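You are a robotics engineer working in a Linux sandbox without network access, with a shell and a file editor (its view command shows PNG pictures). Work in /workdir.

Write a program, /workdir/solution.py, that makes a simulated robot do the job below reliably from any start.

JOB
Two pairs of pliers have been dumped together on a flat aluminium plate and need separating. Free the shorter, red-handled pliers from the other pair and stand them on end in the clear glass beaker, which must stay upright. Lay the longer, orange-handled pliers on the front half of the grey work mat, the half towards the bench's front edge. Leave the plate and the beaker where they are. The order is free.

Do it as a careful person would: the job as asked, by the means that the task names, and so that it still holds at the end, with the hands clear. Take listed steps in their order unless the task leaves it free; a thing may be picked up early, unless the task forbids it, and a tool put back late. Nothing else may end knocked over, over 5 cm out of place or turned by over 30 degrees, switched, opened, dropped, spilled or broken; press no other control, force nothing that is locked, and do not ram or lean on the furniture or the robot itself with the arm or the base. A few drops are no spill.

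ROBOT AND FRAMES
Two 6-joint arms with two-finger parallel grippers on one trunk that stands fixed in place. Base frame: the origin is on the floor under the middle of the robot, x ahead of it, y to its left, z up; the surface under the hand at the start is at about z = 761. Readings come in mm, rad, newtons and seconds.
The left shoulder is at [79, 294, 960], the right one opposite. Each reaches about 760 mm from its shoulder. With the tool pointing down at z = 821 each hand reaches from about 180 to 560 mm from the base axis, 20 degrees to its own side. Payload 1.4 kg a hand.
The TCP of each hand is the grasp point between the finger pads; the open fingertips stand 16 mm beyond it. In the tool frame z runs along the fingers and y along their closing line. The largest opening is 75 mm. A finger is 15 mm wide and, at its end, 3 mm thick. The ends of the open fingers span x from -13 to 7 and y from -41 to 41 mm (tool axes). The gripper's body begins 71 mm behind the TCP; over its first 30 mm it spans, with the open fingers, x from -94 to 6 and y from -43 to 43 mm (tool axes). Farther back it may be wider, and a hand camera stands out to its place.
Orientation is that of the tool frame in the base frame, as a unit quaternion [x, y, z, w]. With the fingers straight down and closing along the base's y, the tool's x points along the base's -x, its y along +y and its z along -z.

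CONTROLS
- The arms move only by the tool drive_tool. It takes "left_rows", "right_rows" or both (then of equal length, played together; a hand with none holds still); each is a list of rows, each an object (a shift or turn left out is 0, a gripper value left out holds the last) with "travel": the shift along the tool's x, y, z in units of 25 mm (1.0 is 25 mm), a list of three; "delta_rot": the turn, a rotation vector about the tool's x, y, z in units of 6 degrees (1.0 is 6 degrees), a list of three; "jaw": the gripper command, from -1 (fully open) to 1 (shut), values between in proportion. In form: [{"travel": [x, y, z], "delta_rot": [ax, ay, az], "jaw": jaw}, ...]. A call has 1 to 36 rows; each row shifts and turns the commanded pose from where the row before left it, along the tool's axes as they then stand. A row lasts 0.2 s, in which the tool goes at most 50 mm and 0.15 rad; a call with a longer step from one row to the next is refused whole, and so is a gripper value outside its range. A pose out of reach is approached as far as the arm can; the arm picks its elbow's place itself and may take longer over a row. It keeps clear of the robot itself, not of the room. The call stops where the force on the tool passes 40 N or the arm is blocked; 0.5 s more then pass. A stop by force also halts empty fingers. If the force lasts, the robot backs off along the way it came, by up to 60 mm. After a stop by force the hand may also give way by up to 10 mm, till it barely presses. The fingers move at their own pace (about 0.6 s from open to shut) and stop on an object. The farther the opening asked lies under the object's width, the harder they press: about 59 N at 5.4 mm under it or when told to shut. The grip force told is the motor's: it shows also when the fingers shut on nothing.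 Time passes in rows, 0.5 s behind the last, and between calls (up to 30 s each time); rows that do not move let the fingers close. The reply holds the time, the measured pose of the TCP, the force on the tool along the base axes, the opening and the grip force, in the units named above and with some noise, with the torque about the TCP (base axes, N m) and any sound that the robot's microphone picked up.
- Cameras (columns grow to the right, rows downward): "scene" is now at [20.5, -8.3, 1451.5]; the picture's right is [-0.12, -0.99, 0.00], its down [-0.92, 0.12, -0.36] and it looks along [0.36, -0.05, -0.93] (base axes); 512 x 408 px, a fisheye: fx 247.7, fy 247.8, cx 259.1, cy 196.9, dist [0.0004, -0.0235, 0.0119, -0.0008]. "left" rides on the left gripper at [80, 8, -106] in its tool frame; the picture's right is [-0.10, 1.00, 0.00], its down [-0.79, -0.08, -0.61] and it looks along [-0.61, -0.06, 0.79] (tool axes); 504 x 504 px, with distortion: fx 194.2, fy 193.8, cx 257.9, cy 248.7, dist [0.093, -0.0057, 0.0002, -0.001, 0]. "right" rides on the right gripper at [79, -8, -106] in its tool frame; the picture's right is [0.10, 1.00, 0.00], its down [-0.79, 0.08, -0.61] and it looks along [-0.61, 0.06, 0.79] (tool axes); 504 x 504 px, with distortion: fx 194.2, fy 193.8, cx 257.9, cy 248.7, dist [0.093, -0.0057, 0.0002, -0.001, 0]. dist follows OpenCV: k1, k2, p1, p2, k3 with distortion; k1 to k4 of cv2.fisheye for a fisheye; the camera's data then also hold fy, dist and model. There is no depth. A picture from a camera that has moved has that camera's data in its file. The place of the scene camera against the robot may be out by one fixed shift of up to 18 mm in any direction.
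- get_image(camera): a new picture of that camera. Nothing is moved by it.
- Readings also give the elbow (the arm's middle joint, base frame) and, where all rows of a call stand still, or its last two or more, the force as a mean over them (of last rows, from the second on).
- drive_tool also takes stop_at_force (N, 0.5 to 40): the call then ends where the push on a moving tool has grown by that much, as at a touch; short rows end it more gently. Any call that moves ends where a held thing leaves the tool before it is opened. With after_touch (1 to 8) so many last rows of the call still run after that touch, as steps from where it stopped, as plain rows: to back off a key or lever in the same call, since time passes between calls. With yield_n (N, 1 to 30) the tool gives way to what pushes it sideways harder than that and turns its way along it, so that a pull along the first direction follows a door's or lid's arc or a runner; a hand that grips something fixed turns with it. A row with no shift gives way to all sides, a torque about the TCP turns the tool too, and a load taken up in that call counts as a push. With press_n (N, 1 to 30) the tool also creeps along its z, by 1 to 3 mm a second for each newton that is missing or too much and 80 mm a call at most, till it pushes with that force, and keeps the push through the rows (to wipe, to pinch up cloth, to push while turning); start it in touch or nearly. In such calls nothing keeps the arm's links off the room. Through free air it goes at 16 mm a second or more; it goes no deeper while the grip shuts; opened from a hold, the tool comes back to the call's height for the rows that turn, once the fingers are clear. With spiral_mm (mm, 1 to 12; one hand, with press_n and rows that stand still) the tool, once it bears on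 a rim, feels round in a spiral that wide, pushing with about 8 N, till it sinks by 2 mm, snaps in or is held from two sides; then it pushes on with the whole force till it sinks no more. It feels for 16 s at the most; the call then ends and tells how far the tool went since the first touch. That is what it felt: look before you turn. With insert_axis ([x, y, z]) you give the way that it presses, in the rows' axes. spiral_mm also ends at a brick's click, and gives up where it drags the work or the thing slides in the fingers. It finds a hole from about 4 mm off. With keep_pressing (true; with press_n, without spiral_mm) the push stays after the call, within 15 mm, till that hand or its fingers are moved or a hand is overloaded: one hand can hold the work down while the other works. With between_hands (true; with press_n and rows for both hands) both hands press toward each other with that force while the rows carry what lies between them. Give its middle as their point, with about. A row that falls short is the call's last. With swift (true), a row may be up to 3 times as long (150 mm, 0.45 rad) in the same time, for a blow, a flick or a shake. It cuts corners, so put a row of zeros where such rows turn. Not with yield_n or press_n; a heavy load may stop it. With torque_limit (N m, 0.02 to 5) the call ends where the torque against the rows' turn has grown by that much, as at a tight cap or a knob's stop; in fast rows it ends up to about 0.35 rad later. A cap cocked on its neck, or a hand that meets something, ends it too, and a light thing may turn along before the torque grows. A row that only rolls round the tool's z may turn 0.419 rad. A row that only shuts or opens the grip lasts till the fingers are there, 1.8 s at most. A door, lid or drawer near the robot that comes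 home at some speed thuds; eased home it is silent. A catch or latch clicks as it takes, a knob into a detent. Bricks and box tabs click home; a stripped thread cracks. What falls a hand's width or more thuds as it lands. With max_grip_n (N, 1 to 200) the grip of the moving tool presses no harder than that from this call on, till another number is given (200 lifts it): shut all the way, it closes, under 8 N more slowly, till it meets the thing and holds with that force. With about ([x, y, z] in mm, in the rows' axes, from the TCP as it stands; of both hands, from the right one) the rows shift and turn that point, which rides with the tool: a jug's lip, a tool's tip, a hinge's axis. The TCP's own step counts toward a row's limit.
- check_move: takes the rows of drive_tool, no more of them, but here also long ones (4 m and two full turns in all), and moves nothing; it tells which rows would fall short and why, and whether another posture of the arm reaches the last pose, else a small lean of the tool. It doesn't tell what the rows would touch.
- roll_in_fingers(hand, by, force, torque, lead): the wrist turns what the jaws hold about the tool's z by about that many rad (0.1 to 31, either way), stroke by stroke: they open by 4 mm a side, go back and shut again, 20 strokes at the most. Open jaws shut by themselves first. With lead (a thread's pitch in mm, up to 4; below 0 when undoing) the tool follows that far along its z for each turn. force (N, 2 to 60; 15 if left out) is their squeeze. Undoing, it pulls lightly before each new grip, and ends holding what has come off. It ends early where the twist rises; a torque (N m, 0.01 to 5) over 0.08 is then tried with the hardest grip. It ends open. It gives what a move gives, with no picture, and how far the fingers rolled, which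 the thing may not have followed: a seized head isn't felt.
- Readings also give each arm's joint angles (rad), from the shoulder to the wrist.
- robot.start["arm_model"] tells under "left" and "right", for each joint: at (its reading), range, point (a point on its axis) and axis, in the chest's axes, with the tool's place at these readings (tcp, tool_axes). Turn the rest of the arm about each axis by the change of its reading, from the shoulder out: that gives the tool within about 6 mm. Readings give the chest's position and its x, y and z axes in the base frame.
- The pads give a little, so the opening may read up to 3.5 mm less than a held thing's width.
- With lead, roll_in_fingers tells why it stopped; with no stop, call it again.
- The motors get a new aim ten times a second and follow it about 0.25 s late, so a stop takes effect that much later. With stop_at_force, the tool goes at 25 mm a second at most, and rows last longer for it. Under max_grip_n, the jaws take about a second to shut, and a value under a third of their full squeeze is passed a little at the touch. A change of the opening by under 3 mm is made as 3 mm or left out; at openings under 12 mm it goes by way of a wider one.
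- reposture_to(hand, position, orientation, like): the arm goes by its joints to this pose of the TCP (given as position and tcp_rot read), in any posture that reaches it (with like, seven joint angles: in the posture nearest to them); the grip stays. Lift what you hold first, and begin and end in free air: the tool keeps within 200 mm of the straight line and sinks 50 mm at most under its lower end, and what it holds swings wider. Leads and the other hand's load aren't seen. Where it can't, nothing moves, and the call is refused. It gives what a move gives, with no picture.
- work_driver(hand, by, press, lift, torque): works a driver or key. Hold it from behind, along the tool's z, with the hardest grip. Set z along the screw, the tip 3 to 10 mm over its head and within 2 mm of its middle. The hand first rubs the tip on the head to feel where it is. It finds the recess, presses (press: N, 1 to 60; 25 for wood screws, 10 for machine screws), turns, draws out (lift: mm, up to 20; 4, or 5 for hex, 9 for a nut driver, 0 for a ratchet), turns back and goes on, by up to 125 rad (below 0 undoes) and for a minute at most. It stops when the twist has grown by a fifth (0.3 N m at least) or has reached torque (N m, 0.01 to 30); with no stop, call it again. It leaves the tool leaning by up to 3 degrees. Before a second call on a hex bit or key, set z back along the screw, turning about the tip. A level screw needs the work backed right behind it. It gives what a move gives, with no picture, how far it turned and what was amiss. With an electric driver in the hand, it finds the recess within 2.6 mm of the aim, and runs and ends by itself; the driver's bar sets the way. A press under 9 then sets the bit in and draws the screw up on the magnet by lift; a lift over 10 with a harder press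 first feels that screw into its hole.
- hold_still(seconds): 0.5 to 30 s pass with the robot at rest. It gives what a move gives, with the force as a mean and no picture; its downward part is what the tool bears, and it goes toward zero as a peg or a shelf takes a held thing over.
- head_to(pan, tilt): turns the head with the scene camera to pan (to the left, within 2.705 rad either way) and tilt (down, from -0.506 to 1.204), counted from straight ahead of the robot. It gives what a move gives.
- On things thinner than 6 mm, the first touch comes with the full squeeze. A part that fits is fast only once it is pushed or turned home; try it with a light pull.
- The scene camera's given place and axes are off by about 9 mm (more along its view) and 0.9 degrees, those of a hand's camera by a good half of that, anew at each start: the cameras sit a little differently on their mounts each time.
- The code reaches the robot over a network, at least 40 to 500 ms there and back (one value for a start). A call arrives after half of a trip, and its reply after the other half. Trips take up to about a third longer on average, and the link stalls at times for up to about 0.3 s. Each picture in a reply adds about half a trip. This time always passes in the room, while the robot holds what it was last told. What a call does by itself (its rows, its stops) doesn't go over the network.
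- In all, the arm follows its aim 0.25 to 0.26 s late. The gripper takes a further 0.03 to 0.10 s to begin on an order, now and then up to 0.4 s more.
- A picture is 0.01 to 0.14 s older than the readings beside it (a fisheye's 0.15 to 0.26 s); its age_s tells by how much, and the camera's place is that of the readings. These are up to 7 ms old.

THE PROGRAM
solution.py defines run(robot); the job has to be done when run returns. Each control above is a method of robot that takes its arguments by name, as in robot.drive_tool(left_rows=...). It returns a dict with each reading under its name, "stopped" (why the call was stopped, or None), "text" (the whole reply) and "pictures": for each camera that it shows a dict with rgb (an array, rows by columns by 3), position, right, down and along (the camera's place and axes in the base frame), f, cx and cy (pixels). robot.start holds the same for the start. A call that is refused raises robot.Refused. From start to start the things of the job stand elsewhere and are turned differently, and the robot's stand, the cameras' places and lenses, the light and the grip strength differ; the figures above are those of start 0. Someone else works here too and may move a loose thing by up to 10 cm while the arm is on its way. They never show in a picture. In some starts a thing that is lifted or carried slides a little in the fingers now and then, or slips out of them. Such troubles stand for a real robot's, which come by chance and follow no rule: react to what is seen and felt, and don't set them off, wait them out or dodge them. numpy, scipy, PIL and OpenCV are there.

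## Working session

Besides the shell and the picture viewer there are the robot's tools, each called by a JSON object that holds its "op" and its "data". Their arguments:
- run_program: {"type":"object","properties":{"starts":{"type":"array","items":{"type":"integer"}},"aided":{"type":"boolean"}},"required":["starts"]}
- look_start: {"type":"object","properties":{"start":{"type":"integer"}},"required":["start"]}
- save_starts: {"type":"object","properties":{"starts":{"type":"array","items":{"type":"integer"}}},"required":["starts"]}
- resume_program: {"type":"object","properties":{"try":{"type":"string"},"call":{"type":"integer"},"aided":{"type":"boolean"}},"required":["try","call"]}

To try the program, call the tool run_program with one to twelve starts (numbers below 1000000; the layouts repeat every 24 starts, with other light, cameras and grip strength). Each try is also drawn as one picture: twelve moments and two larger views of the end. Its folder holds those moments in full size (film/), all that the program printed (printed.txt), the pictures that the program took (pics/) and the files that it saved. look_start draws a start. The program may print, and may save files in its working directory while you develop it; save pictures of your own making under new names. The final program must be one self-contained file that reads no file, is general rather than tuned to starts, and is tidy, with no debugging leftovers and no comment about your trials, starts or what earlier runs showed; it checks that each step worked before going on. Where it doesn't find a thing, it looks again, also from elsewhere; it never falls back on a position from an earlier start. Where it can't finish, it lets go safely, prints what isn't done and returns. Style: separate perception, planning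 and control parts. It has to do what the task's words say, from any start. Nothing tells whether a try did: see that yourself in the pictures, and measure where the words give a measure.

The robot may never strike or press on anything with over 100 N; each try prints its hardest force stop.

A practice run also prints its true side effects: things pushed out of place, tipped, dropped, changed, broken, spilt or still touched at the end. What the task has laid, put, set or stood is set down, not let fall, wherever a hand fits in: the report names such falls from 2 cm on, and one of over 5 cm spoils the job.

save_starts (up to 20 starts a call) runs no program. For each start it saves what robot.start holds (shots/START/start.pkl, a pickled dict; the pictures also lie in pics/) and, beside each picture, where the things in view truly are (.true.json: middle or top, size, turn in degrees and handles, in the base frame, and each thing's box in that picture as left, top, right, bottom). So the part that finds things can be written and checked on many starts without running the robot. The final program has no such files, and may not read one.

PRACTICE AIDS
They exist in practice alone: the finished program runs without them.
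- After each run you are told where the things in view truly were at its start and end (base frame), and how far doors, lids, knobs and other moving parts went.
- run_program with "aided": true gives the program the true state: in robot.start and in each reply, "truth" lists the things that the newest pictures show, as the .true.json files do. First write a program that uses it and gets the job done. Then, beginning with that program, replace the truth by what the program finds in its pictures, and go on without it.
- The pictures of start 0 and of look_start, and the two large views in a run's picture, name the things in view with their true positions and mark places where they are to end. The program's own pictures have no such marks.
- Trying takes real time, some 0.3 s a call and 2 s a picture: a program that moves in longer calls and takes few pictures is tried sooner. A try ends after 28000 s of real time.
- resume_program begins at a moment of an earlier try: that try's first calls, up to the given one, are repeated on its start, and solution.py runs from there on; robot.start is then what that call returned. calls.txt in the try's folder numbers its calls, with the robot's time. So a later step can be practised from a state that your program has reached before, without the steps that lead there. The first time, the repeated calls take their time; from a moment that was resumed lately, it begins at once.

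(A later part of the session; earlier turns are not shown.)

```bash
cd /workdir && sed -n 1,620p src/p3_control.py
```

```text
# ============================================================================
# Control
# ============================================================================

FULL_SQUEEZE = 200   # lifts the gripper's limit
LIGHT_SQUEEZE = 18   # newtons; enough for a pair that hangs head down


class Setback(Exception):
    """A step did not work out; the job goes on from a new look at the bench."""


class Slip(Setback):
    """The load has left the fingers, which says nothing against the way that was chosen."""


class LooseGrip(Slip):
    """The load has rolled toward the fingertips and is about to leave them."""


class Hand:
    """One arm with its gripper and camera.

    `reading` is the tool's pose as the motors tell it, `aim` the pose that the
    arm was last told, and `pose` where the fingers are in the world.
    """

    # How far the aim may lie beyond a goal; this bounds the push on whatever is in the way.
    LEAD = (np.array([-14, -14, -13]), np.array([14, 14, 35]))
    LEAD_ANGLE = 4 * DEG

    def __init__(self, robot, side):
        self.robot, self.side = robot, side
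        self.arm = Arm(robot.start, side)
        self.note(robot.start)
        self.aim, self.aim_in_doubt = self.reading, False
        self.mount = inverse(self.reading) @ View(robot.start["pictures"][side]).pose
        self.offset = self.usual_offset = np.zeros(3)
        self.twist = np.eye(4)
        self.adrift = True  # from a long move till the next tie to the world
        self.finger_shifts = []
        self.load, self.load_seen = None, False
        self.firm_opening = 0.0  # the opening with which the load was taken up
        self.trail = []

    def note(self, reply):
        turn = Rotation.from_quat(reply[f"{self.side}_tcp_rot"]).as_matrix()
        self.reading = frame(reply[f"{self.side}_position"], turn)
        self.opening = reply[f"{self.side}_gripper_width"]
        self.joints = reply[f"{self.side}_joint angles"]
        self.support = reply[f"{self.side}_wrist_force"][2]

    @property
    def pose(self):
        return shifted(self.reading, self.offset) @ self.twist

    @property
    def lowest(self):
        """The height of the load's lowest point."""
        return carry(self.pose, self.load.footprint)[:, 2].min()

    def tie(self, view, seen, known):
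        """Tie the hand and its picture to the world by a thing whose pose is known, if it is seen."""
        if seen is None:
            return False
        correction = known @ inverse(seen.pose)
        pose = correction @ self.pose
        view.pose = correction @ view.pose
        self.offset = pose[:3, 3] - self.reading[:3, 3]
        self.twist = frame(turn=turn_between(self.reading, pose))
        self.adrift = False
        return True

    def look(self):
        """A picture in the world's axes, with the gripper left out."""
        view = View(self.robot.get_image(camera=self.side)["pictures"][self.side])
        self.reading = view.pose @ inverse(self.mount)
        if self.load is None and self.opening > FULL_OPENING - 2 and len(self.finger_shifts) < 5:
            match = find_fingers(view, self.reading, self.opening)
            if match:
                self.finger_shifts.append(carry(inverse(self.reading), match.pose[:3, 3]))
        shift = np.median(self.finger_shifts, axis=0) if self.finger_shifts else np.zeros(3)
        view.pose = self.pose @ frame(-shift) @ self.mount
        hide_gripper(view, self.pose, self.opening)
        return view

    def drive(self, rows, **options):
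        reply = self.robot.drive_tool(**{f"{self.side}_rows": rows}, **options)
        self.note(reply)
        fell_short = "out of reach" in reply["text"]
        if reply["stopped"] or fell_short:
            self.aim = self.reading
            self.aim_in_doubt |= fell_short
        self.check_load()
        if reply["stopped"] or fell_short:
            raise Setback(f"the {self.side} arm was stopped: {reply['stopped'] or 'out of reach'}")

    def follow(self, aims):
        """Take the tool through poses as the arm reads them, one a row."""
        aims = self.arm.within_limits(aims)
        for first in range(0, len(aims), 36):
            rows = []
            for aim in aims[first:first + 36]:
                rows.append({"travel": (carry(inverse(self.aim), aim[:3, 3]) / 25).tolist(),
                             "delta_rot": (turn_between(self.aim, aim) / (6 * DEG)).tolist()})
                self.aim = aim
            self.drive(rows)

    def renew_aim(self):
        """Tell the arm its aim outright after it has fallen short; this needs free air."""
        if self.aim_in_doubt:
            self.aim_in_doubt = False
            self.note(self.robot.reposture_to(
                hand=self.side, position=self.aim[:3, 3].tolist(), like=list(self.joints),
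                orientation=Rotation.from_matrix(self.aim[:3, :3]).as_quat().tolist()))

    def check_load(self):
        if self.load is not None and self.opening < 6:
            name, self.load = self.load.shape.cue, None
            raise Slip(f"the {name} pliers have slipped out of the fingers")

    def sweep(self, path):
        """Go along a dense path, starting and ending gently."""
        lengths = [max(distance / 30, angle / 0.1) for distance, angle in map(gap, path, path[1:])]
        along = np.r_[0, np.cumsum(lengths)]
        shares = np.linspace(0, 1, int(along[-1] * 1.3) + 3)[1:]
        shares = (shares + shares ** 2 * (3 - 2 * shares)) / 2
        aims, last = [], self.aim
        for index in np.minimum(np.searchsorted(along, shares * along[-1]), len(path) - 1):
            aims += list(line_between(last, path[index], 45, 0.14))
            last = path[index]
        self.twist, self.adrift, self.trail = np.eye(4), True, []
        self.follow(aims)

    def move(self, goal, tolerance=1.5, step=12.0):
        """Go straight to a pose in the world and make up for the soft joints; tells what is left."""
        wanted = shifted(goal @ inverse(self.twist), -self.offset)
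        self.trail.append(self.pose)
        for _ in range(5):
            distance, angle = gap(self.reading, wanted)
            if max(distance, angle / (0.7 * DEG)) < tolerance:
                break
            lead = np.clip(self.aim[:3, 3] - self.reading[:3, 3], *self.LEAD)
            turn = turn_between(self.reading, self.aim)
            turn = unit(turn) * min(np.linalg.norm(turn), self.LEAD_ANGLE)
            self.follow(line_between(self.aim, shifted(wanted @ frame(turn=turn), lead), step, 0.06))
        return gap(self.reading, wanted)[0]

    def retrace(self):
        """Go back the way that the hand has come since its last long move."""
        for pose in self.trail[::-1]:
            self.move(pose, 8)
        self.trail = []

    def touch_down(self, reach):
        """Sink in small steps till the load or the fingers are borne from below; tells if they are."""
        self.trail.append(self.pose)
        start = self.reading[2, 3]
        free_lag = min(start - self.aim[2, 3] + 18, 6)  # joint friction holds the arm up at first
        for _ in range(int(reach / 4) + 15):
            before = self.reading[2, 3]
            if start - before >= reach:
                break
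            self.follow([shifted(self.aim, -4 * UP)])
            lag = self.reading[2, 3] - self.aim[2, 3]
            if before - self.reading[2, 3] > 2.5:
                free_lag = lag
            if lag > free_lag + 9 or self.support > 20:
                self.follow([shifted(self.aim, 6 * UP)])
                return True
        return False

    def open(self, opening=FULL_OPENING):
        self.load = None
        if abs(self.opening - opening) > 2:
            self.drive([{"jaw": max(-1.0, 1 - 2 * opening / FULL_OPENING)}, {}])

    def shut(self, force=FULL_SQUEEZE):
        self.drive([{"jaw": 1.0}, {}, {}], max_grip_n=force)


class Job:
    """The job's steps; each checks its outcome and raises a Setback if that is amiss."""

    HEAD_POSES = ((0.0, 1.05), (-0.3, 1.15), (0.3, 0.95))
    ATTEMPTS = 25  # for each pair
    REGRIPS = 4    # how often the red pliers are laid down again because of a loose grip

    def __init__(self, robot):
        self.robot = robot
        self.hands = [Hand(robot, "left"), Hand(robot, "right")]
        self.scene = self.planner = self.last_rim = None
        self.source = None            # the hand's pose when it last took up a pair
        self.attempt = None           # the step that is under way
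        self.misses = []              # the steps that have failed
        self.squeezes = 0             # tries since the last pick to shut a pair that lies open
        self.regrips = 0
        self.orange_set_down = True   # false from its lift till it is laid down

    @property
    def holder(self):
        return next((hand for hand in self.hands if hand.load), None)

    # -- Looking ---------------------------------------------------------------

    def survey(self):
        """Take the arms out of the way and look at the bench, from elsewhere if need be."""
        for hand in self.hands:
            hand.retrace()
            if hand.load is not None:
                hand.shut()
            self.park(hand)
            hand.renew_aim()
            hand.offset = hand.usual_offset
        held = [hand.load.shape for hand in self.hands if hand.load]
        for pan, tilt in self.HEAD_POSES:
            self.robot.head_to(pan=pan, tilt=tilt)
            view = View(self.robot.get_image(camera="scene")["pictures"]["scene"])
            scene = read_scene(view, self.scene and self.scene.mat, self.last_rim)
            if scene is None:
                continue
            self.scene, self.planner = scene, Planner(scene, self.hands, self.misses)
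            self.last_rim = self.last_rim if scene.rim is None else scene.rim
            found = [*scene.lying, *held] + [RED] * scene.red_stands
            if scene.rim is not None and RED in found and ORANGE in found:
                return
        if self.scene is None:
            raise Setback("the mat is not to be seen")

    def look(self, hand):
        """A picture of the hand's camera; it also tells anew how a load sits in the fingers."""
        view = hand.look()
        if hand.load is not None:
            held = find_held(view, hand.pose, hand.load)
            hand.load_seen = held is not None
            if hand.load_seen:
                hand.load = held.at(inverse(hand.pose) @ held.pose)
            hide_pliers(view, hand.load.at(hand.pose @ hand.load.pose))
        return view

    def watch(self, hand, planned):
        """The same, but the load must still sit much as it did when its way was planned."""
        view = self.look(hand)
        distance, angle = gap(inverse(hand.load.pose), inverse(planned.pose))
        if distance > 15 or angle > 12 * DEG:
            raise Setback("the pliers have shifted in the fingers")
        return view

    def tie_to_plate(self, hand, view):
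        """Only a plate that is close by fills enough of the picture to go by it alone."""
        plate = self.scene.plate
        close = plate is not None and gap(hand.pose, plate)[0] < 210
        return close and hand.tie(view, find_plate(view, plate, hand.adrift), plate)

    def tie_to_ground(self, hand, view):
        spot = level_frame(*hand.pose[:2, 3], MAT_Z)
        return hand.tie(view, find_ground(view, self.scene, spot, hand.adrift), spot)

    def tie_to_rim(self, hand, view, reach):
        return hand.tie(view, find_rim(view, self.scene.rim, reach), self.scene.rim)

    def sight(self, hand, pair, first):
        """A lying pair as the hand's camera sees it, for the first time or once more."""
        view = self.look(hand)
        if not self.tie_to_plate(hand, view):
            self.tie_to_ground(hand, view)
        height, reach = resting_height(pair, self.scene), 40 if first else 15
        if height is None:
            seen = find_near(view, pair, reach, 10 if first else 5)
        else:
            level = pair.at(flattened(pair.pose, height))
            seen = find_near(view, level, reach, 1)
            if among_things(level, self.scene):
                seen = find_propped(view, level, reach, seen) or seen
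        if seen is None or (not first and gap(seen.pose, pair.pose)[0] > 15):
            raise Setback(f"the {pair.shape.cue} pliers are not where they were")
        self.scene.lying[pair.shape] = seen
        if first and piled(self.scene):
            hide_pliers(view, seen)
            under = self.scene.lying[ORANGE]
            self.scene.lying[ORANGE] = find_near(view, under, 8, 1) or under
        return seen

    # -- Moving ----------------------------------------------------------------

    def travel(self, hand, goal):
        path = self.planner.route(hand, goal)
        if path is None:
            raise Setback(f"the {hand.side} arm has no free way")
        hand.sweep(path)

    def park(self, hand):
        goal = shifted(park_pose(hand.side), hand.offset)
        if gap(hand.pose, goal)[0] < 50:
            return
        if self.planner is None:
            hand.sweep(line_between(hand.reading, goal, 5, 0.02))
        else:
            self.travel(hand, goal)

    # -- Steps -----------------------------------------------------------------

    def hover(self, pair, choose):
        """Bring a hand over a pair and settle on a grip, by choose(hands, pair), from what it sees."""
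        hands, arrived = self.hands, False
        for _ in range(3):
            grip = choose(hands, pair)
            if grip is None:
                raise Setback(f"no hand has a useful grip on the {pair.shape.cue} pliers")
            self.attempt = grip.attempt
            hand, above = grip.hand, shifted(pair.pose @ grip.pose, HOVER * UP)
            distance, angle = gap(hand.pose, above)
            if arrived and distance < 60 and angle < 35 * DEG:
                return pair, grip
            hand.open()
            self.travel(hand, above)
            pair = self.sight(hand, pair, first=True)
            for other in self.hands:
                if other is hand or not other.finger_shifts:
                    other.offset = other.usual_offset = hand.offset
            hands, arrived = [hand], True
        return pair, grip

    def enclose(self, pair, grip):
        """Shut the fingers on a lying pair; returns the pair in the tool's axes."""
        hand = grip.hand
        by_touch = not over_pile(self.scene, pair.pose @ grip.pose)
        hand.open(grip.opening)
        for height, tolerance in ((42, 2.5), (19, 1.5), (8 if by_touch else 4, 1.5)):
            hand.move(shifted(pair.pose @ grip.pose, height * UP), tolerance)
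            pair = self.sight(hand, pair, first=False)
        goal = pair.pose @ grip.pose
        hand.move(shifted(goal, 4 * by_touch * UP))
        if by_touch:
            hand.touch_down(10)
        if hand.pose[2, 3] - goal[2, 3] > (7 if by_touch else 5):
            raise Setback(f"the fingers do not get round the {pair.shape.cue} pliers")
        load = centred(pair.at(inverse(hand.pose) @ pair.pose))
        hand.shut()
        return load

    def close_up(self, pair):
        """Squeeze a pair that lies open, so that the fingers fit round more of it."""
        self.squeezes += 1
        pair, grip = self.hover(pair, self.planner.squeeze)
        self.enclose(pair, grip)
        grip.hand.open(grip.opening)

    def pick(self, pair):
        """Take up a lying pair with a grip that suits what follows."""
        self.squeezes = 0
        under = self.scene.lying[ORANGE] if piled(self.scene) else None
        pair, grip = self.hover(pair, self.planner.choose)
        hand, load = grip.hand, self.enclose(pair, grip)
        self.source, widest = hand.pose, held_width(load) + 3.5
        for _ in range(6 if under else 0):  # a finger that has caught the lower pair too rides off it
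            if hand.opening > widest:
                hand.follow([shifted(hand.aim, 3 * UP)])
        if not widest - 10 < hand.opening <= widest:
            hand.move(self.source, 3)
            hand.open(grip.opening)
            raise Setback(f"the fingers did not shut on the {pair.shape.cue} pliers alone")
        hand.load, hand.trail = load, []
        hand.firm_opening = min(hand.opening, held_width(load) + 2)
        self.orange_set_down &= pair.shape is not ORANGE
        hand.follow(line_between(hand.aim, shifted(hand.aim, 42 * UP), 6, 1))
        hand.follow(line_between(hand.aim, shifted(hand.aim, (HOVER - 20) * UP), 15, 1))
        view = self.look(hand)
        if under and shows_behind(view, hand.pose, centred(under.at(inverse(self.source) @ under.pose))):
            self.put_back(hand)
            raise Setback("the orange pliers came along")
        self.tie_to_ground(hand, view)

    def put_back(self, hand):
        """Set the load down where it was taken from."""
        above = shifted(self.source, HOVER * UP)
        if gap(hand.pose, above)[0] > 60:
            self.travel(hand, above)
            self.tie_to_ground(hand, self.look(hand))
        hand.move(shifted(self.source, 15 * UP), 3)
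        hand.touch_down(30)
        hand.open()
        hand.move(above, 10)
        hand.trail = []

    def stand(self, hand):
        """Stand the red pliers head down in the beaker."""
        load = hand.load
        _, mouth = self.planner.stand(hand, load)
        self.attempt = Attempt("stand", hand.side, mouth)

        def check_grip():
            if hand.opening < hand.firm_opening - 2 and self.regrips < self.REGRIPS:
                raise LooseGrip("the red pliers have come loose in the fingers")

        def look():
            view = self.watch(hand, load)
            if not hand.load_seen:
                raise Setback("the pliers are not to be seen in the fingers")
            return view

        def find_beaker_from(viewpoint, tolerance, reach):
            """Tells by how far the hand was off."""
            offset = hand.offset
            for side in (0, 1, -1):
                check_grip()
                hand.move(viewpoint(mouth, hand.load, side), tolerance)
                if self.tie_to_rim(hand, look(), reach):
                    return np.linalg.norm(hand.offset - offset)
            raise Setback("the beaker is not where it was")

        def bring_tip_to(height, tolerance):
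            if hand.move(at_beaker(mouth, hand.load, height * UP), tolerance) > 10:
                raise Setback("the pliers do not go into the beaker")

        check_grip()
        self.travel(hand, shifted(first_look(mouth, load), 25 * UP - 15 * mouth[:3, 0]))
        find_beaker_from(first_look, 6, 40)
        if not any(find_beaker_from(last_look, 4, 18) < 13 for _ in range(3)):
            raise Setback("the beaker's place is in doubt")
        check_grip()
        bring_tip_to(20, 3)
        bring_tip_to(-18, 3)
        self.tie_to_rim(hand, look(), 9)
        bring_tip_to(-45, 2.5)
        look()
        hand.shut(LIGHT_SQUEEZE)  # twisting out of a hard grip, they would be flung against the glass
        try:
            bring_tip_to(-72, 2.5)
            borne = hand.touch_down(32)
            look()
            if not borne or hand.lowest > RIM_Z - BEAKER_DEPTH + 20:
                raise Setback("the pliers do not rest on the beaker's bottom")
        except Setback:
            slipped_in = hand.opening <= held_width(load) / 2  # the next survey has to confirm it
            if not slipped_in:
                raise
        hand.open()
        self.scene.red_stands = True
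        self.planner = Planner(self.scene, self.hands, self.misses)
        hand.trail = []
        hand.move(hand.pose @ frame((0, 0, -65)), 12)
        hand.move(shifted(hand.pose, 50 * UP), 12)
        hand.trail = []

    def lay(self, hand, spots):
        """Lay the held pliers flat on the best of these resting places."""
        load = hand.load
        _, spot = self.planner.lay(hand, load, spots)
        self.attempt = Attempt("lay", hand.side, spot)

        def look():
            self.tie_to_ground(hand, self.watch(hand, load))

        self.travel(hand, shifted(staged(spot @ inverse(load.pose)), 25 * UP))
        look()
        hand.move(staged(spot @ inverse(hand.load.pose)), 4)
        look()
        if hand.move(shifted(spot, SKIM * UP) @ inverse(hand.load.pose), 2.5) > 6:
            raise Setback("the hand is held up on its way")
        look()
        hand.move(shifted(spot, 14 * UP) @ inverse(hand.load.pose), 2)
        if not hand.touch_down(36):
            raise Setback("the pliers do not reach the surface")
        self.tie_to_ground(hand, self.look(hand))
        if hand.lowest > spot[2, 3] + 15:
            raise Setback("the pliers are held up above the surface")
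        tool = hand.pose
        self.orange_set_down |= hand.load.shape is ORANGE
        hand.open(hand.opening + 12)
        hand.move(shifted(tool, SKIM * UP), 5)
        hand.move(staged(tool), 10)
        hand.trail = []

    def put_aside(self, hand):
        """Lay the load on the bench, or else back where it was."""
        if self.planner.put_aside(hand, hand.load) > 0:
            self.lay(hand, self.planner.bench_spots(hand.load.shape))
        else:
            self.put_back(hand)

    def stand_or_regrip(self, hand):
        """Pliers that sit loosely are not taken over the glass, but laid down to be gripped anew."""
        try:
            self.stand(hand)
        except LooseGrip as setback:
            print(f"Setback: {setback}.")
            hand.retrace()
            self.put_aside(hand)
            self.regrips += 1

    # -- The whole job ---------------------------------------------------------

    def undone(self):
        """The pairs that are not yet where they belong."""
        scene, holder = self.scene, self.holder
        done = [RED] if scene and scene.red_stands else []
        if scene and ORANGE in scene.lying and on_front_half(scene.lying[ORANGE], scene.mat):
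            done.append(ORANGE)
        return [pliers for pliers in (RED, ORANGE)
                if pliers not in done or (holder and holder.load.shape is pliers)]

    def advance(self, pliers):
        """Bring a pair to its place, or at least to where it can be gripped better."""
        if pliers is RED and self.scene.rim is None:
            raise Setback("the beaker is not to be seen")
        if self.holder is None:
            pair = self.scene.lying.get(pliers)
            if pair is None:
                raise Setback(f"the {pliers.cue} pliers are not to be seen")
            hemmed_in = piled(self.scene) or astride(pair, self.scene)
            if pair.splay > WIDE_SPLAY and self.squeezes < 2 and not hemmed_in:
                return self.close_up(pair)
            self.pick(pair)
        elif pliers is RED and not self.holder.load_seen:
            return self.put_aside(self.holder)
        hand = self.holder
        if self.planner.finish(hand, hand.load) < 0.05:
            self.put_aside(hand)
        elif pliers is RED:
            self.stand_or_regrip(hand)
        else:
            self.lay(hand, self.planner.mat_spots)

    def next_pair(self, attempts):
        """The pair to work on: the one in hand, else one that is worth a try and not lain on.

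        Orange pliers that have fallen onto their place are taken up and laid down properly.
        """
        if self.holder:
            return self.holder.load.shape
        wanted = self.undone() + ([] if self.orange_set_down else [ORANGE])
        free = [pliers for pliers in wanted if pliers is RED or not piled(self.scene)]
        return next((pliers for pliers in free if attempts[pliers] < self.ATTEMPTS), None)

    def work(self):
        """Look, do the next step, and look again, till nothing is left that is worth a try."""
        attempts = {RED: 0, ORANGE: 0}
        for _ in range(3 * self.ATTEMPTS):
            self.attempt = None
            with self.guarded():
                self.survey()
                pliers = self.next_pair(attempts)
                if pliers is None:
                    return
                attempts[pliers] += 1
                if attempts[pliers] <= self.ATTEMPTS:
                    self.advance(pliers)
                else:
                    self.put_back(self.holder)

    def let_go(self):
        """Set down straight below whatever could not even be put back."""
        hand = self.holder
        with self.guarded():
            if hand and hand.touch_down(hand.lowest - BENCH_Z + 30):
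                hand.open()
                hand.retrace()

    @contextmanager
    def guarded(self):
        """Note a setback, so that the same step is not tried in the same way again."""
        try:
            yield
        except (Setback, self.robot.Refused) as setback:
            print(f"Setback: {setback}.")
            if self.attempt and not isinstance(setback, Slip):
                self.misses.append(self.attempt)


def run(robot):
    job = Job(robot)
    job.work()
    job.let_go()
    wanted = {RED: "the red pliers do not stand in the beaker",
              ORANGE: "the orange pliers do not lie on the mat's front half"}
    for pliers in job.undone():
        print(f"Not done: {wanted[pliers]}.")
```

```bash
cd /workdir && cat src/p2_planning.py
```

```text
# ============================================================================
# Planning
# ============================================================================

GRIP_DEPTH = {"handles": 7.5, "joint": 6.0, "head": 6.0}  # of the fingertips under the pair's middle
HOVER = 100.0        # height over a thing from which the hand first looks at it
SKIM = 20.0          # height at which the fingers clear a pair that lies flat
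WIDE_SPLAY = 4 * DEG  # handles that are splayed further are shut before they are gripped
FAIR = 0.2           # a rating that will do

# Where along a pair it may be gripped, and by how many degrees the fingers' slanted back
# edges may be tipped toward it; each with the best rating that such a grip can earn.
GRIP_PLACES = {
    (RED, "handles"): ((12, 2.0), (4, 0.9), (-6, 0.6), (30, 0.5), (-22, 0.4), (46, 0.3), (-36, 0.3)),
    (RED, "joint"): ((82, 0.6),),
    (RED, "head"): ((96, 0.9), (106, 0.5)),
    (ORANGE, "handles"): ((50, 2.0), (30, 0.95), (66, 0.9), (8, 0.6), (82, 0.3), (-15, 0.2)),
    (ORANGE, "head"): ((88, 0.9), (95, 0.6)),
}
GRIP_TILTS = {
    RED: ((25, 2.0), (30, 2.0), (20, 0.95), (12, 0.9), (0, 0.9), (-10, 0.5), (-22, 0.3)),
    ORANGE: ((12, 2.0), (24, 2.0), (0, 0.9), (-10, 0.5), (-22, 0.3)),
}

# The parts by which a pair may be carried, and how firmly it hangs in the fingers by each.
FIRMNESS = {RED: {"handles": 1.0, "joint": 0.5, "head": 0.5}, ORANGE: {"handles": 1.0}}

# By how many degrees a pair may be set down with one handle first, and the best rating for that.
LAY_ROLLS = ((0, 2.0), (8, 0.95), (15, 0.85))

# Balls (x, y, z, radius) in the tool's axes that cover one finger and the gripper's body.
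FINGER_BALLS = np.array([(0, 1, 12, 6), (-5, 6, -15, 10), (-5, 16, -50, 12),
                         (-40, 8, -25, 10), (-45, 14, -55, 12), (-85, 8, -62, 12)], float)
BODY_BALLS = np.array([(x, y, -85, 20) for x in (-12, -44, -76) for y in (-26, 26)]
                      + [(-44, 0, -120, 38), (-44, 0, -165, 40), (80, 0, -106, 28), (35, 0, -120, 22)])

# The robot's own beam and chest, each by the x of its front and the z of its top.
TRUNK = np.array([(165.0, 853.0), (70.0, 1000.0)])


def angle_about(axis, start, end):
    """The turn about an axis that brings one direction nearest to another."""
    start, end = (v - (v @ axis)[..., None] * axis for v in (start, end))
    return np.arctan2(np.cross(start, end) @ axis, (start * end).sum(-1))


class Arm:
    """The kinematics of one arm, for many poses at a time."""

    JOINTS = [0, 1, 3, 4, 5, 6]
    HARMLESS = np.array([0, 0, 0, 0, 0, 0.08])  # by how much each joint may fall short

    def __init__(self, start, side):
        model = start["arm_model"][side]
        chest = frame(start["chest position"], np.transpose(start["chest axes"]))
        self.zero = np.array(model["at"])[self.JOINTS]
        self.low, self.high = np.array(model["range"])[self.JOINTS].T
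        self.points = carry(chest, np.array(model["point"])[self.JOINTS])
        self.axes = unit(np.array(model["axis"])[self.JOINTS] @ chest[:3, :3].T)
        self.home = chest @ frame(model["tcp"], Rotation.from_matrix(
            np.transpose(model["tool_axes"])).as_matrix())
        self.wrist = self.points[5] + self.axes[5] * ((self.points[4] - self.points[5]) @ self.axes[5])

        # Balls that cover the forearm and the wrist's motor, and the joint that carries each.
        elbow, hinge = self.points[2:4]
        motor = self.wrist + 60 * unit(self.points[4] - self.wrist)
        self.balls = np.vstack([np.linspace(elbow, hinge, 6), motor, motor + (hinge - self.wrist) * 0.6])
        self.radii = np.array([45, 42, 40, 40, 40, 45, 40, 34])
        self.carriers = [2] * 6 + [3] * 2

    def _swing(self, joint, angles):
        poses = np.tile(np.eye(4), (len(angles), 1, 1))
        poses[:, :3, :3] = Rotation.from_rotvec(angles[:, None] * self.axes[joint]).as_matrix()
        poses[:, :3, 3] = self.points[joint] - poses[:, :3, :3] @ self.points[joint]
        return poses

    def forward(self, joints):
        """The tool's poses, and the centres of the arm's balls."""
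        swings = (self._swing(joint, angles) for joint, angles in enumerate((joints - self.zero).T))
        motions = list(itertools.accumulate(swings, np.matmul))
        centres = [motions[joint][:, :3, :3] @ ball + motions[joint][:, :3, 3]
                   for joint, ball in zip(self.carriers, self.balls)]
        return motions[-1] @ self.home, np.stack(centres, axis=1)

    def solve(self, poses):
        """The joint angles for tool poses, and how far they stay from the arm's limits."""
        base, pitch, yaw, roll = self.axes[[0, 1, 4, 5]]
        shoulder, elbow, hinge = self.points[1:4]
        motion = poses @ inverse(self.home)
        wrist = motion[:, :3, :3] @ self.wrist + motion[:, :3, 3]
        pan = angle_about(base, self.wrist - self.points[0], wrist - self.points[0])
        motion = self._swing(0, -pan) @ motion

        pointing = motion[:, :3, :3] @ roll
        at_home = angle_about(yaw, pitch, roll)
        sway = np.sign(at_home) * np.arccos(np.clip(pointing @ pitch, -1, 1)) - at_home
        swayed = self._swing(4, sway)[:, :3, :3]
        dip = angle_about(pitch, swayed @ roll, pointing)
        dipped = self._swing(1, dip)[:, :3, :3]
        spin = angle_about(roll, yaw, np.swapaxes(dipped @ swayed, 1, 2) @ motion[:, :3, :3] @ yaw)

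        goal = motion[:, :3, :3] @ self.wrist + motion[:, :3, 3] + dipped @ (hinge - self.wrist)
        upper, fore, span = (np.linalg.norm(np.cross(v, pitch), axis=-1)
                             for v in (elbow - shoulder, hinge - elbow, goal - shoulder))
        bend = np.arccos(np.clip((span ** 2 - upper ** 2 - fore ** 2) / (2 * upper * fore), -1, 1))
        at_home = angle_about(pitch, elbow - shoulder, hinge - elbow)
        flex = np.sign(at_home) * bend - at_home
        flexed = self._swing(2, flex)[:, :3, :3] @ (hinge - elbow) + elbow
        lift = angle_about(pitch, flexed - shoulder, goal - shoulder)

        signs = np.sign(self.axes[1:4] @ pitch)
        joints = self.zero + np.column_stack(
            [pan, signs[0] * lift, signs[1] * flex, signs[2] * (dip - lift - flex), sway, spin])
        middle = (self.low + self.high) / 2
        joints = middle + (joints - middle + np.pi) % (2 * np.pi) - np.pi
        margin = (np.minimum(joints - self.low, self.high - joints) + self.HARMLESS).min(1)
        return joints, np.minimum(margin, (bend - 0.25) / 2)

    def within_limits(self, poses):
        """The nearest poses that the joints allow, keeping the place rather than the turn."""
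        allowed = np.array(poses)
        for _ in range(2):
            allowed[:, :3, 3] = np.array(poses)[:, :3, 3]
            joints = self.solve(allowed)[0]
            limited = np.clip(joints, self.low + 0.035, self.high - 0.035)
            beyond = (limited != joints).any(1)
            allowed[beyond] = self.forward(limited)[0][beyond]
        return allowed


def grips_on(pair, part):
    """Poses of the tool on a pair, each with the best rating that it can earn.

    The fingers lie square on the handles, but stay level on the narrow parts. With facing 1
    the hand's camera is on the side of the head, with -1 on that of the handles; only from
    there does it see the handles while the fingers are over the narrow parts.
    """
    facings = (1, -1) if part == "handles" else (-1,)
    for (place, by_place), facing, (tilt, by_tilt) in itertools.product(
            GRIP_PLACES[pair.shape, part], facings, GRIP_TILTS[pair.shape]):
        seat = frame((place, 0, 0))
        if part != "handles":
            seat = inverse(pair.pose) @ level_frame(*carry(pair.pose, (place, 0, 0)), yaw_of(pair.pose))
        pose = frame(turn=np.diag([facing, -facing, -1.0])) @ frame(turn=(0, tilt * DEG, 0))
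        ends = carry(pose, FINGER_END)
        shift = (-ends[:, 0].mean(), 0, -GRIP_DEPTH[part] - ends[:, 2].min())
        yield seat @ shifted(pose, shift), min(by_place, by_tilt)


def rods_beside(pairs, tool):
    """Where points of these pairs lie on the closing line, and how deep inside a finger's outline."""
    rods = np.vstack([np.empty((0, 3))] + [pair.points(pair.shape.rods) for pair in pairs])
    x, y, z = carry(inverse(tool), rods).T
    (front, _, end), (back, _, _) = FINGER_END
    return y, np.min([front - x, end - z, (x - back + end - z) / np.sqrt(2)], axis=0)


def finger_places(pair, others, tool, width):
    """Rating, opening and sideways shift with which the fingers best get down beside a width.

    Another pair must not be caught as they shut, be it by one finger deep beside it or by
    both. Where it lies deep it is better missed, but a finger that lands on it is low enough.
    """
    out = width / 2 + np.arange(2, 24, 0.5)
    own, own_depth = rods_beside([pair], tool)
    other, depth = rods_beside(others, tool)
    ratings, swept = [], []
    for side in (1, -1):
        met = (side * np.r_[own[own_depth > -8], other[depth > least]] for least in (-8, 0))
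        clear, landing = (np.abs(rods - out[:, None]).min(1, initial=30)
                          - Pliers.HALF_THICKNESS - FINGER_THICKNESS / 2 for rods in met)
        ratings.append(np.maximum(soft_cap((clear - 1) / 3), 0.4 * soft_cap((landing - 1) / 3)))
        in_the_way = (side * other > width / 2 - 5) & (side * other < out[:, None])
        swept.append(np.where(in_the_way, depth, -20).max(1, initial=-20))
    free = (np.maximum.outer(*swept) < 3.5) * np.interp(np.minimum.outer(*swept), [-7, -3], [1, 0.1])
    openings, shifts = out[:, None] + out - FINGER_THICKNESS, (out[:, None] - out) / 2
    fitting = (openings <= min(width + 30, FULL_OPENING)) & (np.abs(shifts) <= 9)
    rating = np.minimum.outer(*ratings) * free * fitting
    best = np.unravel_index(np.argmax(rating - 0.001 * np.abs(shifts)), rating.shape)
    return rating[best], openings[best], shifts[best]


def held_width(load):
    """The width of what lies between the fingers."""
    return load.shape.width(inverse(load.pose)[0, 3], load.splay)


def centred(load):
    """A load as it sits once the fingers have shut on it."""
    middle = carry(load.pose, (inverse(load.pose)[0, 3], 0, 0))
    return Placed(load.shape, shifted(load.pose, (0, -middle[1], 0)))


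def upright_dip(load):
    """How far the fingers point down while the red pliers in them hang head down."""
    return np.arcsin(load.pose[2, 0])


def at_beaker(mouth, load, shift, dip=None):
    """The tool's pose with the red pliers' tip at a shift from the beaker's mouth.

    The mouth's x points away from the hand. A dip turns the hand's camera toward the rim.
    """
    lean = 0 if dip is None else dip - upright_dip(load)
    swing = frame(RED.tip * UP, (0, lean, 0)) @ frame(-RED.tip * UP)
    return mouth @ frame(shift) @ swing @ head_down(0) @ inverse(load.pose)


def first_look(mouth, load, side=0):
    """Where the hand first looks past the red pliers at the rim, straight on or from a side."""
    return at_beaker(mouth, load, (-50 - 15 * abs(side), 45 * side, 42), 37 * DEG)


def last_look(mouth, load, side=0):
    """Where it looks again before they go in."""
    return at_beaker(mouth, load, (-40 - 5 * abs(side), 22 * side, 22 + 5 * abs(side)), 30 * DEG)


def park_pose(side):
    """Where a hand is out of the scene camera's way."""
    sign = 1 if side == "left" else -1
    return level_frame(255, sign * 410, 1035, sign * 225 * DEG) @ frame(turn=(np.pi, 0, 0))


def staged(poses):
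    """Where the hand waits before it comes in low, from the robot's side, to lay a thing down."""
    return shifted(poses, (-45, 0, 55))


def on_front_half(pair, mat):
    x, y, _ = carry(inverse(mat), pair.footprint).T
    return x.min() > -MAT_SIZE[0] / 2 - 6 and x.max() < 6 and np.abs(y).max() < MAT_SIZE[1] / 2


def piled(scene):
    """Whether the red pliers lie on the orange ones."""
    return len(scene.lying) == 2 and over(scene.lying[ORANGE], scene.lying[RED])[1::3].any()


def over_pile(scene, tool):
    """Whether the fingers, at this pose, have the lower pair of a pile under them."""
    return piled(scene) and cKDTree(scene.lying[ORANGE].footprint).query(tool[:3, 3])[0] < 55


def astride(pair, scene):
    """Whether the beaker stands between a pair's handles, so that they must not be shut."""
    if scene.rim is None:
        return False
    x, y, _ = carry(inverse(pair.pose), scene.rim[:3, 3])
    return pair.shape.end - RIM_RADIUS < x < pair.shape.collar and abs(y) < 20


def resting_height(pair, scene):
    """The height of a pair's middle if it lies flat on one surface, else None."""
    ground = ground_under(pair, scene.plate)
    propped = abs(pair.pose[2, 0]) > np.sin(8 * DEG)
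    if propped or piled(scene) or np.mean(ground == np.median(ground)) < 0.8:
        return None
    return np.median(ground) + 7.5


def among_things(pair, scene):
    """Whether a pair lies so close to other things that it may be propped up on one."""
    feet = scene.clutter[np.abs(scene.clutter[:, 2] - BENCH_Z - 12) < 5]
    return cKDTree(feet[:, :2]).query(pair.footprint[:, :2])[0].min() < 40


def hand_balls(opening=FULL_OPENING):
    finger = FINGER_BALLS + (0, opening / 2, 0, 0)
    return np.vstack([finger, finger * (1, -1, 1, 1), BODY_BALLS])


def load_balls(load):
    return np.column_stack([load.footprint, np.full(len(load.footprint), 6)])


def soft_cap(rating):
    return np.minimum(rating, 0.9 + 0.1 * rating)


@dataclass
class Attempt:
    """What a step does, in which way, and at which pose of the pliers or the beaker."""

    kind: str
    way: object
    pose: np.ndarray


@dataclass
class Grip:
    """A hand's pose on a pair, and the opening with which it gets there."""

    hand: object
    attempt: Attempt
    pose: np.ndarray
    opening: float
    rating: float


class Planner:
    """Chooses grips, resting places and routes in one surveyed scene.

    Choices are rated by their tightest margin: 1 is comfortable, 0 is no margin at all.
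    """

    def __init__(self, scene, hands, misses):
        self.scene, self.hands, self.misses = scene, hands, misses
        beaker = [] if scene.rim is None else [beaker_points(scene.rim, scene.red_stands)]
        self.without_beaker = cKDTree(scene.clutter)
        self.everything = cKDTree(np.vstack([scene.clutter] + beaker))
        self.known_spots = {}

    def trust(self, kind, way, poses):
        """The best rating that is left to a step at each pose, given the like ones that have failed."""
        left = np.ones(len(poses))
        for miss in self.misses:
            alike = ((np.linalg.norm(poses[:, :3, 3] - miss.pose[:3, 3], axis=1) < 15)
                     & (poses[:, :3, 0] @ miss.pose[:3, 0] > np.cos(8 * DEG)) & (miss.kind == kind))
            left[alike] *= 0.4 if miss.way == way else 0.7
        return np.where(left < 1, left, 2.0)

    def room(self, hand, joints, balls, obstacles, floor=-np.inf):
        """The least free space round the arm's and the tool's balls, per set of joint angles."""
        poses, on_arm = hand.arm.forward(joints)
        centres = balls[:, :3] @ np.swapaxes(poses[:, :3, :3], 1, 2) + poses[:, None, :3, 3]
        centres = np.concatenate([centres, on_arm], axis=1)
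        from_trunk = np.linalg.norm(np.maximum(centres[..., None, ::2] - TRUNK, 0), axis=-1).min(-1)
        centres = centres + hand.offset
        from_things = np.minimum(obstacles.query(centres, distance_upper_bound=85)[0], 85)
        distance = np.min([from_trunk, from_things, centres[..., 2] - floor], axis=0)
        return (distance - np.r_[balls[:, 3], hand.arm.radii]).min(1)

    def rate(self, hand, stages, balls, obstacles, rating, bar):
        """Lower the ratings of choices by how well the hand takes up their poses in all stages."""
        rating = np.array(rating, float)
        for with_room in (False, True):
            for poses in stages:
                alive = np.flatnonzero(rating > bar)
                if not len(alive):
                    return rating
                joints, margin = hand.arm.solve(shifted(poses[alive], -hand.offset))
                if with_room:
                    share = (self.room(hand, joints, balls, obstacles) - 2) / 23
                else:
                    share = margin / 0.2
                rating[alive] = np.minimum(rating[alive], soft_cap(share))
        return rating

    def reach(self, hand, tools, opening, rating, bar=0.0):
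        """The same for coming down from above to these poses with open fingers."""
        stages = [tools, shifted(tools, HOVER * UP)]
        return self.rate(hand, stages, hand_balls(opening), self.everything, rating, bar)

    def route(self, hand, goal):
        """Poses, as the arm reads them, that lead to a goal clear of all things; or None."""
        arm = hand.arm
        ends = arm.solve(np.array([hand.reading, shifted(goal, -hand.offset)]))[0]
        ends = np.clip(ends, arm.low, arm.high)
        balls = hand_balls(hand.opening)
        if hand.load is not None:
            balls = np.vstack([balls, load_balls(hand.load)])
        share = np.linspace(0, 1, 31)

        def room(joints):
            return self.room(hand, joints, balls, self.everything, floor=PLATE_Z + 15)

        first, last = np.minimum(room(ends) - 3, 30)
        needed = np.interp(share, [0, 0.4, 0.6, 1], [first, 30, 30, last])
        scatter = np.random.default_rng(0).normal(size=(400, 6)) * np.linspace(0, 0.6, 400)[:, None]
        best, best_slack = None, -12
        for via in np.clip(ends.mean(0) + scatter, arm.low + 0.1, arm.high - 0.1):
            joints = np.clip(CubicSpline([0, 0.5, 1], [ends[0], via, ends[1]])(share), arm.low, arm.high)
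            slack = (room(joints) - needed).min()
            if slack > best_slack:
                best, best_slack = joints, slack
            if slack >= 0:
                break
        if best is None:
            return None
        return arm.forward(CubicSpline(share, best)(np.linspace(0, 1, 200)))[0]

    def stand(self, hand, load, bar=0.0):
        """Rating, and the beaker's mouth as turned for the hand."""
        if self.scene.rim is None:
            return 0.0, None
        azimuths = np.arange(-180, 180, 7.5) * DEG
        mouths = np.array([level_frame(*self.scene.rim[:3, 3], azimuth) for azimuth in azimuths])
        bottoms = at_beaker(mouths, load, -BEAKER_DEPTH * UP)
        over_rim = carry(bottoms[0], [*FINGER_END, (-45, 0, -17)])[:, 2].min() - RIM_Z
        ceiling = soft_cap(min((over_rim - 2) / 8, (upright_dip(load) - 0.1) / 0.2))
        stages = [bottoms, first_look(mouths, load), last_look(mouths, load),
                  at_beaker(mouths, load, 20 * UP), bottoms @ frame((0, 0, -60))]
        ratings = np.minimum(self.trust("stand", hand.side, mouths), ceiling)
        ratings = self.rate(hand, stages, hand_balls(), self.without_beaker, ratings, bar)
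        return ratings.max(), mouths[ratings.argmax()]

    def spots(self, pliers, area, size, yaws, flat_things):
        """Poses of the pliers inside a rectangle, rated by their distance from edges and things."""
        cell, border = 4.0, 8.0
        half = np.array(size) / 2 + border
        x, y = np.meshgrid(*(np.arange(-h, h + 1, cell) for h in half), indexing="ij")
        ground = carry(area, np.stack([x, y, 0 * x], -1))
        ground[..., 2] = BENCH_Z + 2
        others = [pair.footprint for pair in self.scene.lying.values() if pair.shape is not pliers]
        things = cKDTree(np.vstack([self.everything.data, *others, *flat_things]))
        from_things = np.minimum(things.query(ground, distance_upper_bound=60)[0], 60)
        from_edges = np.minimum(half[0] - np.abs(x), half[1] - np.abs(y)) - border
        free = soft_cap(np.minimum((from_things - 3) / 13, (from_edges + 3) / 16))
        places = np.random.default_rng(0).permutation(np.column_stack([x[free > 0], y[free > 0]]))
        poses, ratings = [], []
        for yaw in np.asarray(yaws) * DEG:
            fitting, rating = places, np.full(len(places), 2.0)
            for point in carry(level_frame(0, 0, 0, yaw), pliers.footprint[::-1])[:, :2]:
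                cells = (fitting + point + half).T / cell
                rating = np.minimum(rating, ndimage.map_coordinates(free, cells, order=1))
                fitting, rating = fitting[rating > 0.05], rating[rating > 0.05]
            for index in np.argsort(-np.minimum(rating, 1), kind="stable")[:150]:
                poses.append(area @ level_frame(*fitting[index], Pliers.HALF_THICKNESS + 1, yaw))
                ratings.append(rating[index])
        return np.reshape(poses, (-1, 4, 4)), np.array(ratings)

    @cached_property
    def mat_spots(self):
        """Resting places for the orange pliers on the mat's front half."""
        front_half = self.scene.mat @ frame((-MAT_SIZE[0] / 4, 0, 0))
        return self.spots(ORANGE, front_half, (MAT_SIZE[0] / 2, MAT_SIZE[1] - 50), range(0, 360, 4), [])

    def bench_spots(self, pliers):
        """Places on the bench before the mat; best are those from which a hand can finish."""
        if pliers not in self.known_spots:
            plate = self.scene.plate
            scales = () if plate is None else np.linspace(0, 1, 12)
            covered = [carry(plate, PLATE.points * scale) for scale in scales]
            area = level_frame(340, -20, BENCH_Z)
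            poses, ratings = self.spots(pliers, area, (240, 880), range(0, 360, 15), covered)
            grip = next(grips_on(Placed(pliers, frame()), "handles"))[0]
            load = Placed(pliers, inverse(grip))
            onward = [self.reach(hand, poses @ grip, FULL_OPENING,
                                 np.minimum(ratings, self.finish(hand, load))) for hand in self.hands]
            self.known_spots[pliers] = poses, np.max([ratings / 10, *onward], axis=0)
        return self.known_spots[pliers]

    def lay(self, hand, load, spots, bar=0.0):
        """Rating and pose for setting the load down on the best of these resting places."""
        flat, ratings = spots
        ratings = np.minimum(ratings, self.trust("lay", hand.side, flat))
        best = (0.0, None)
        for roll, ceiling in LAY_ROLLS if len(flat) else ():
            toward_robot = Rotation.from_rotvec(np.outer(np.sign(flat[:, 0, 1]), (roll * DEG, 0, 0)))
            poses = shifted(flat, 22 * np.sin(roll * DEG) * UP)
            poses[:, :3, :3] = flat[:, :3, :3] @ toward_robot.as_matrix()
            tools = poses @ inverse(load.pose)
            stages = [tools, shifted(tools, SKIM * UP), staged(tools)]
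            rating = self.rate(hand, stages, hand_balls(held_width(load) + 10), self.everything,
                               np.minimum(ratings, ceiling), bar)
            if rating.max() > bar:
                best, bar = (rating.max(), poses[rating.argmax()]), rating.max() + 0.03
        return best

    def finish(self, hand, load, bar=0.0):
        """The rating for bringing a load to where it belongs."""
        if load.shape is RED:
            return self.stand(hand, load, bar)[0]
        return self.lay(hand, load, self.mat_spots, bar)[0]

    def put_aside(self, hand, load, bar=0.0):
        """The rating for laying a load on the bench."""
        return self.lay(hand, load, self.bench_spots(load.shape), bar)[0]

    def best_grip(self, hands, pair, part, sequel=None):
        """The best grip on a part of a pair, or None; sequel(hand, load, bar) rates what follows."""
        others = [other for other in self.scene.lying.values() if other.shape is not pair.shape]
        best, bar = None, 0.03
        for grip, ceiling in grips_on(pair, part):
            load = pair.at(inverse(grip))
            play, opening, shift = finger_places(pair, others, pair.pose @ grip, held_width(load))
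            grip = grip @ frame((0, shift, 0))
            for hand in hands:
                way = hand.side, grip[0, 0] > 0
                rating = np.minimum(self.trust(part, way, pair.pose[None]), min(ceiling, play))
                rating = self.reach(hand, pair.pose @ grip[None], opening, rating, bar)[0]
                if sequel and rating > bar:
                    rating = min(rating, sequel(hand, centred(load), bar))
                if rating > bar:
                    best = Grip(hand, Attempt(part, way, pair.pose), grip, opening, rating)
                    bar = rating + 0.03
        return best

    def squeeze(self, hands, pair):
        """The best grip for just shutting a pair, or None."""
        grips = filter(None, [self.best_grip(hands, pair, part) for part in ("handles", "head")])
        return max(grips, key=lambda grip: grip.rating, default=None)

    def choose(self, hands, pair):
        """A grip that serves to the end, or else the best one for putting the pair aside."""
        def worth(grip):
            return grip.rating * FIRMNESS[pair.shape][grip.attempt.kind] if grip else 0

        if astride(pair, self.scene):
            return self.best_grip(hands, pair, "joint", self.put_aside)
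        grips = [self.best_grip(hands, pair, "handles", self.finish)]
        if worth(grips[0]) < FAIR:
            grips += [self.best_grip(hands, pair, part, self.put_aside) for part in FIRMNESS[pair.shape]]
        return max(grips, key=worth)
```

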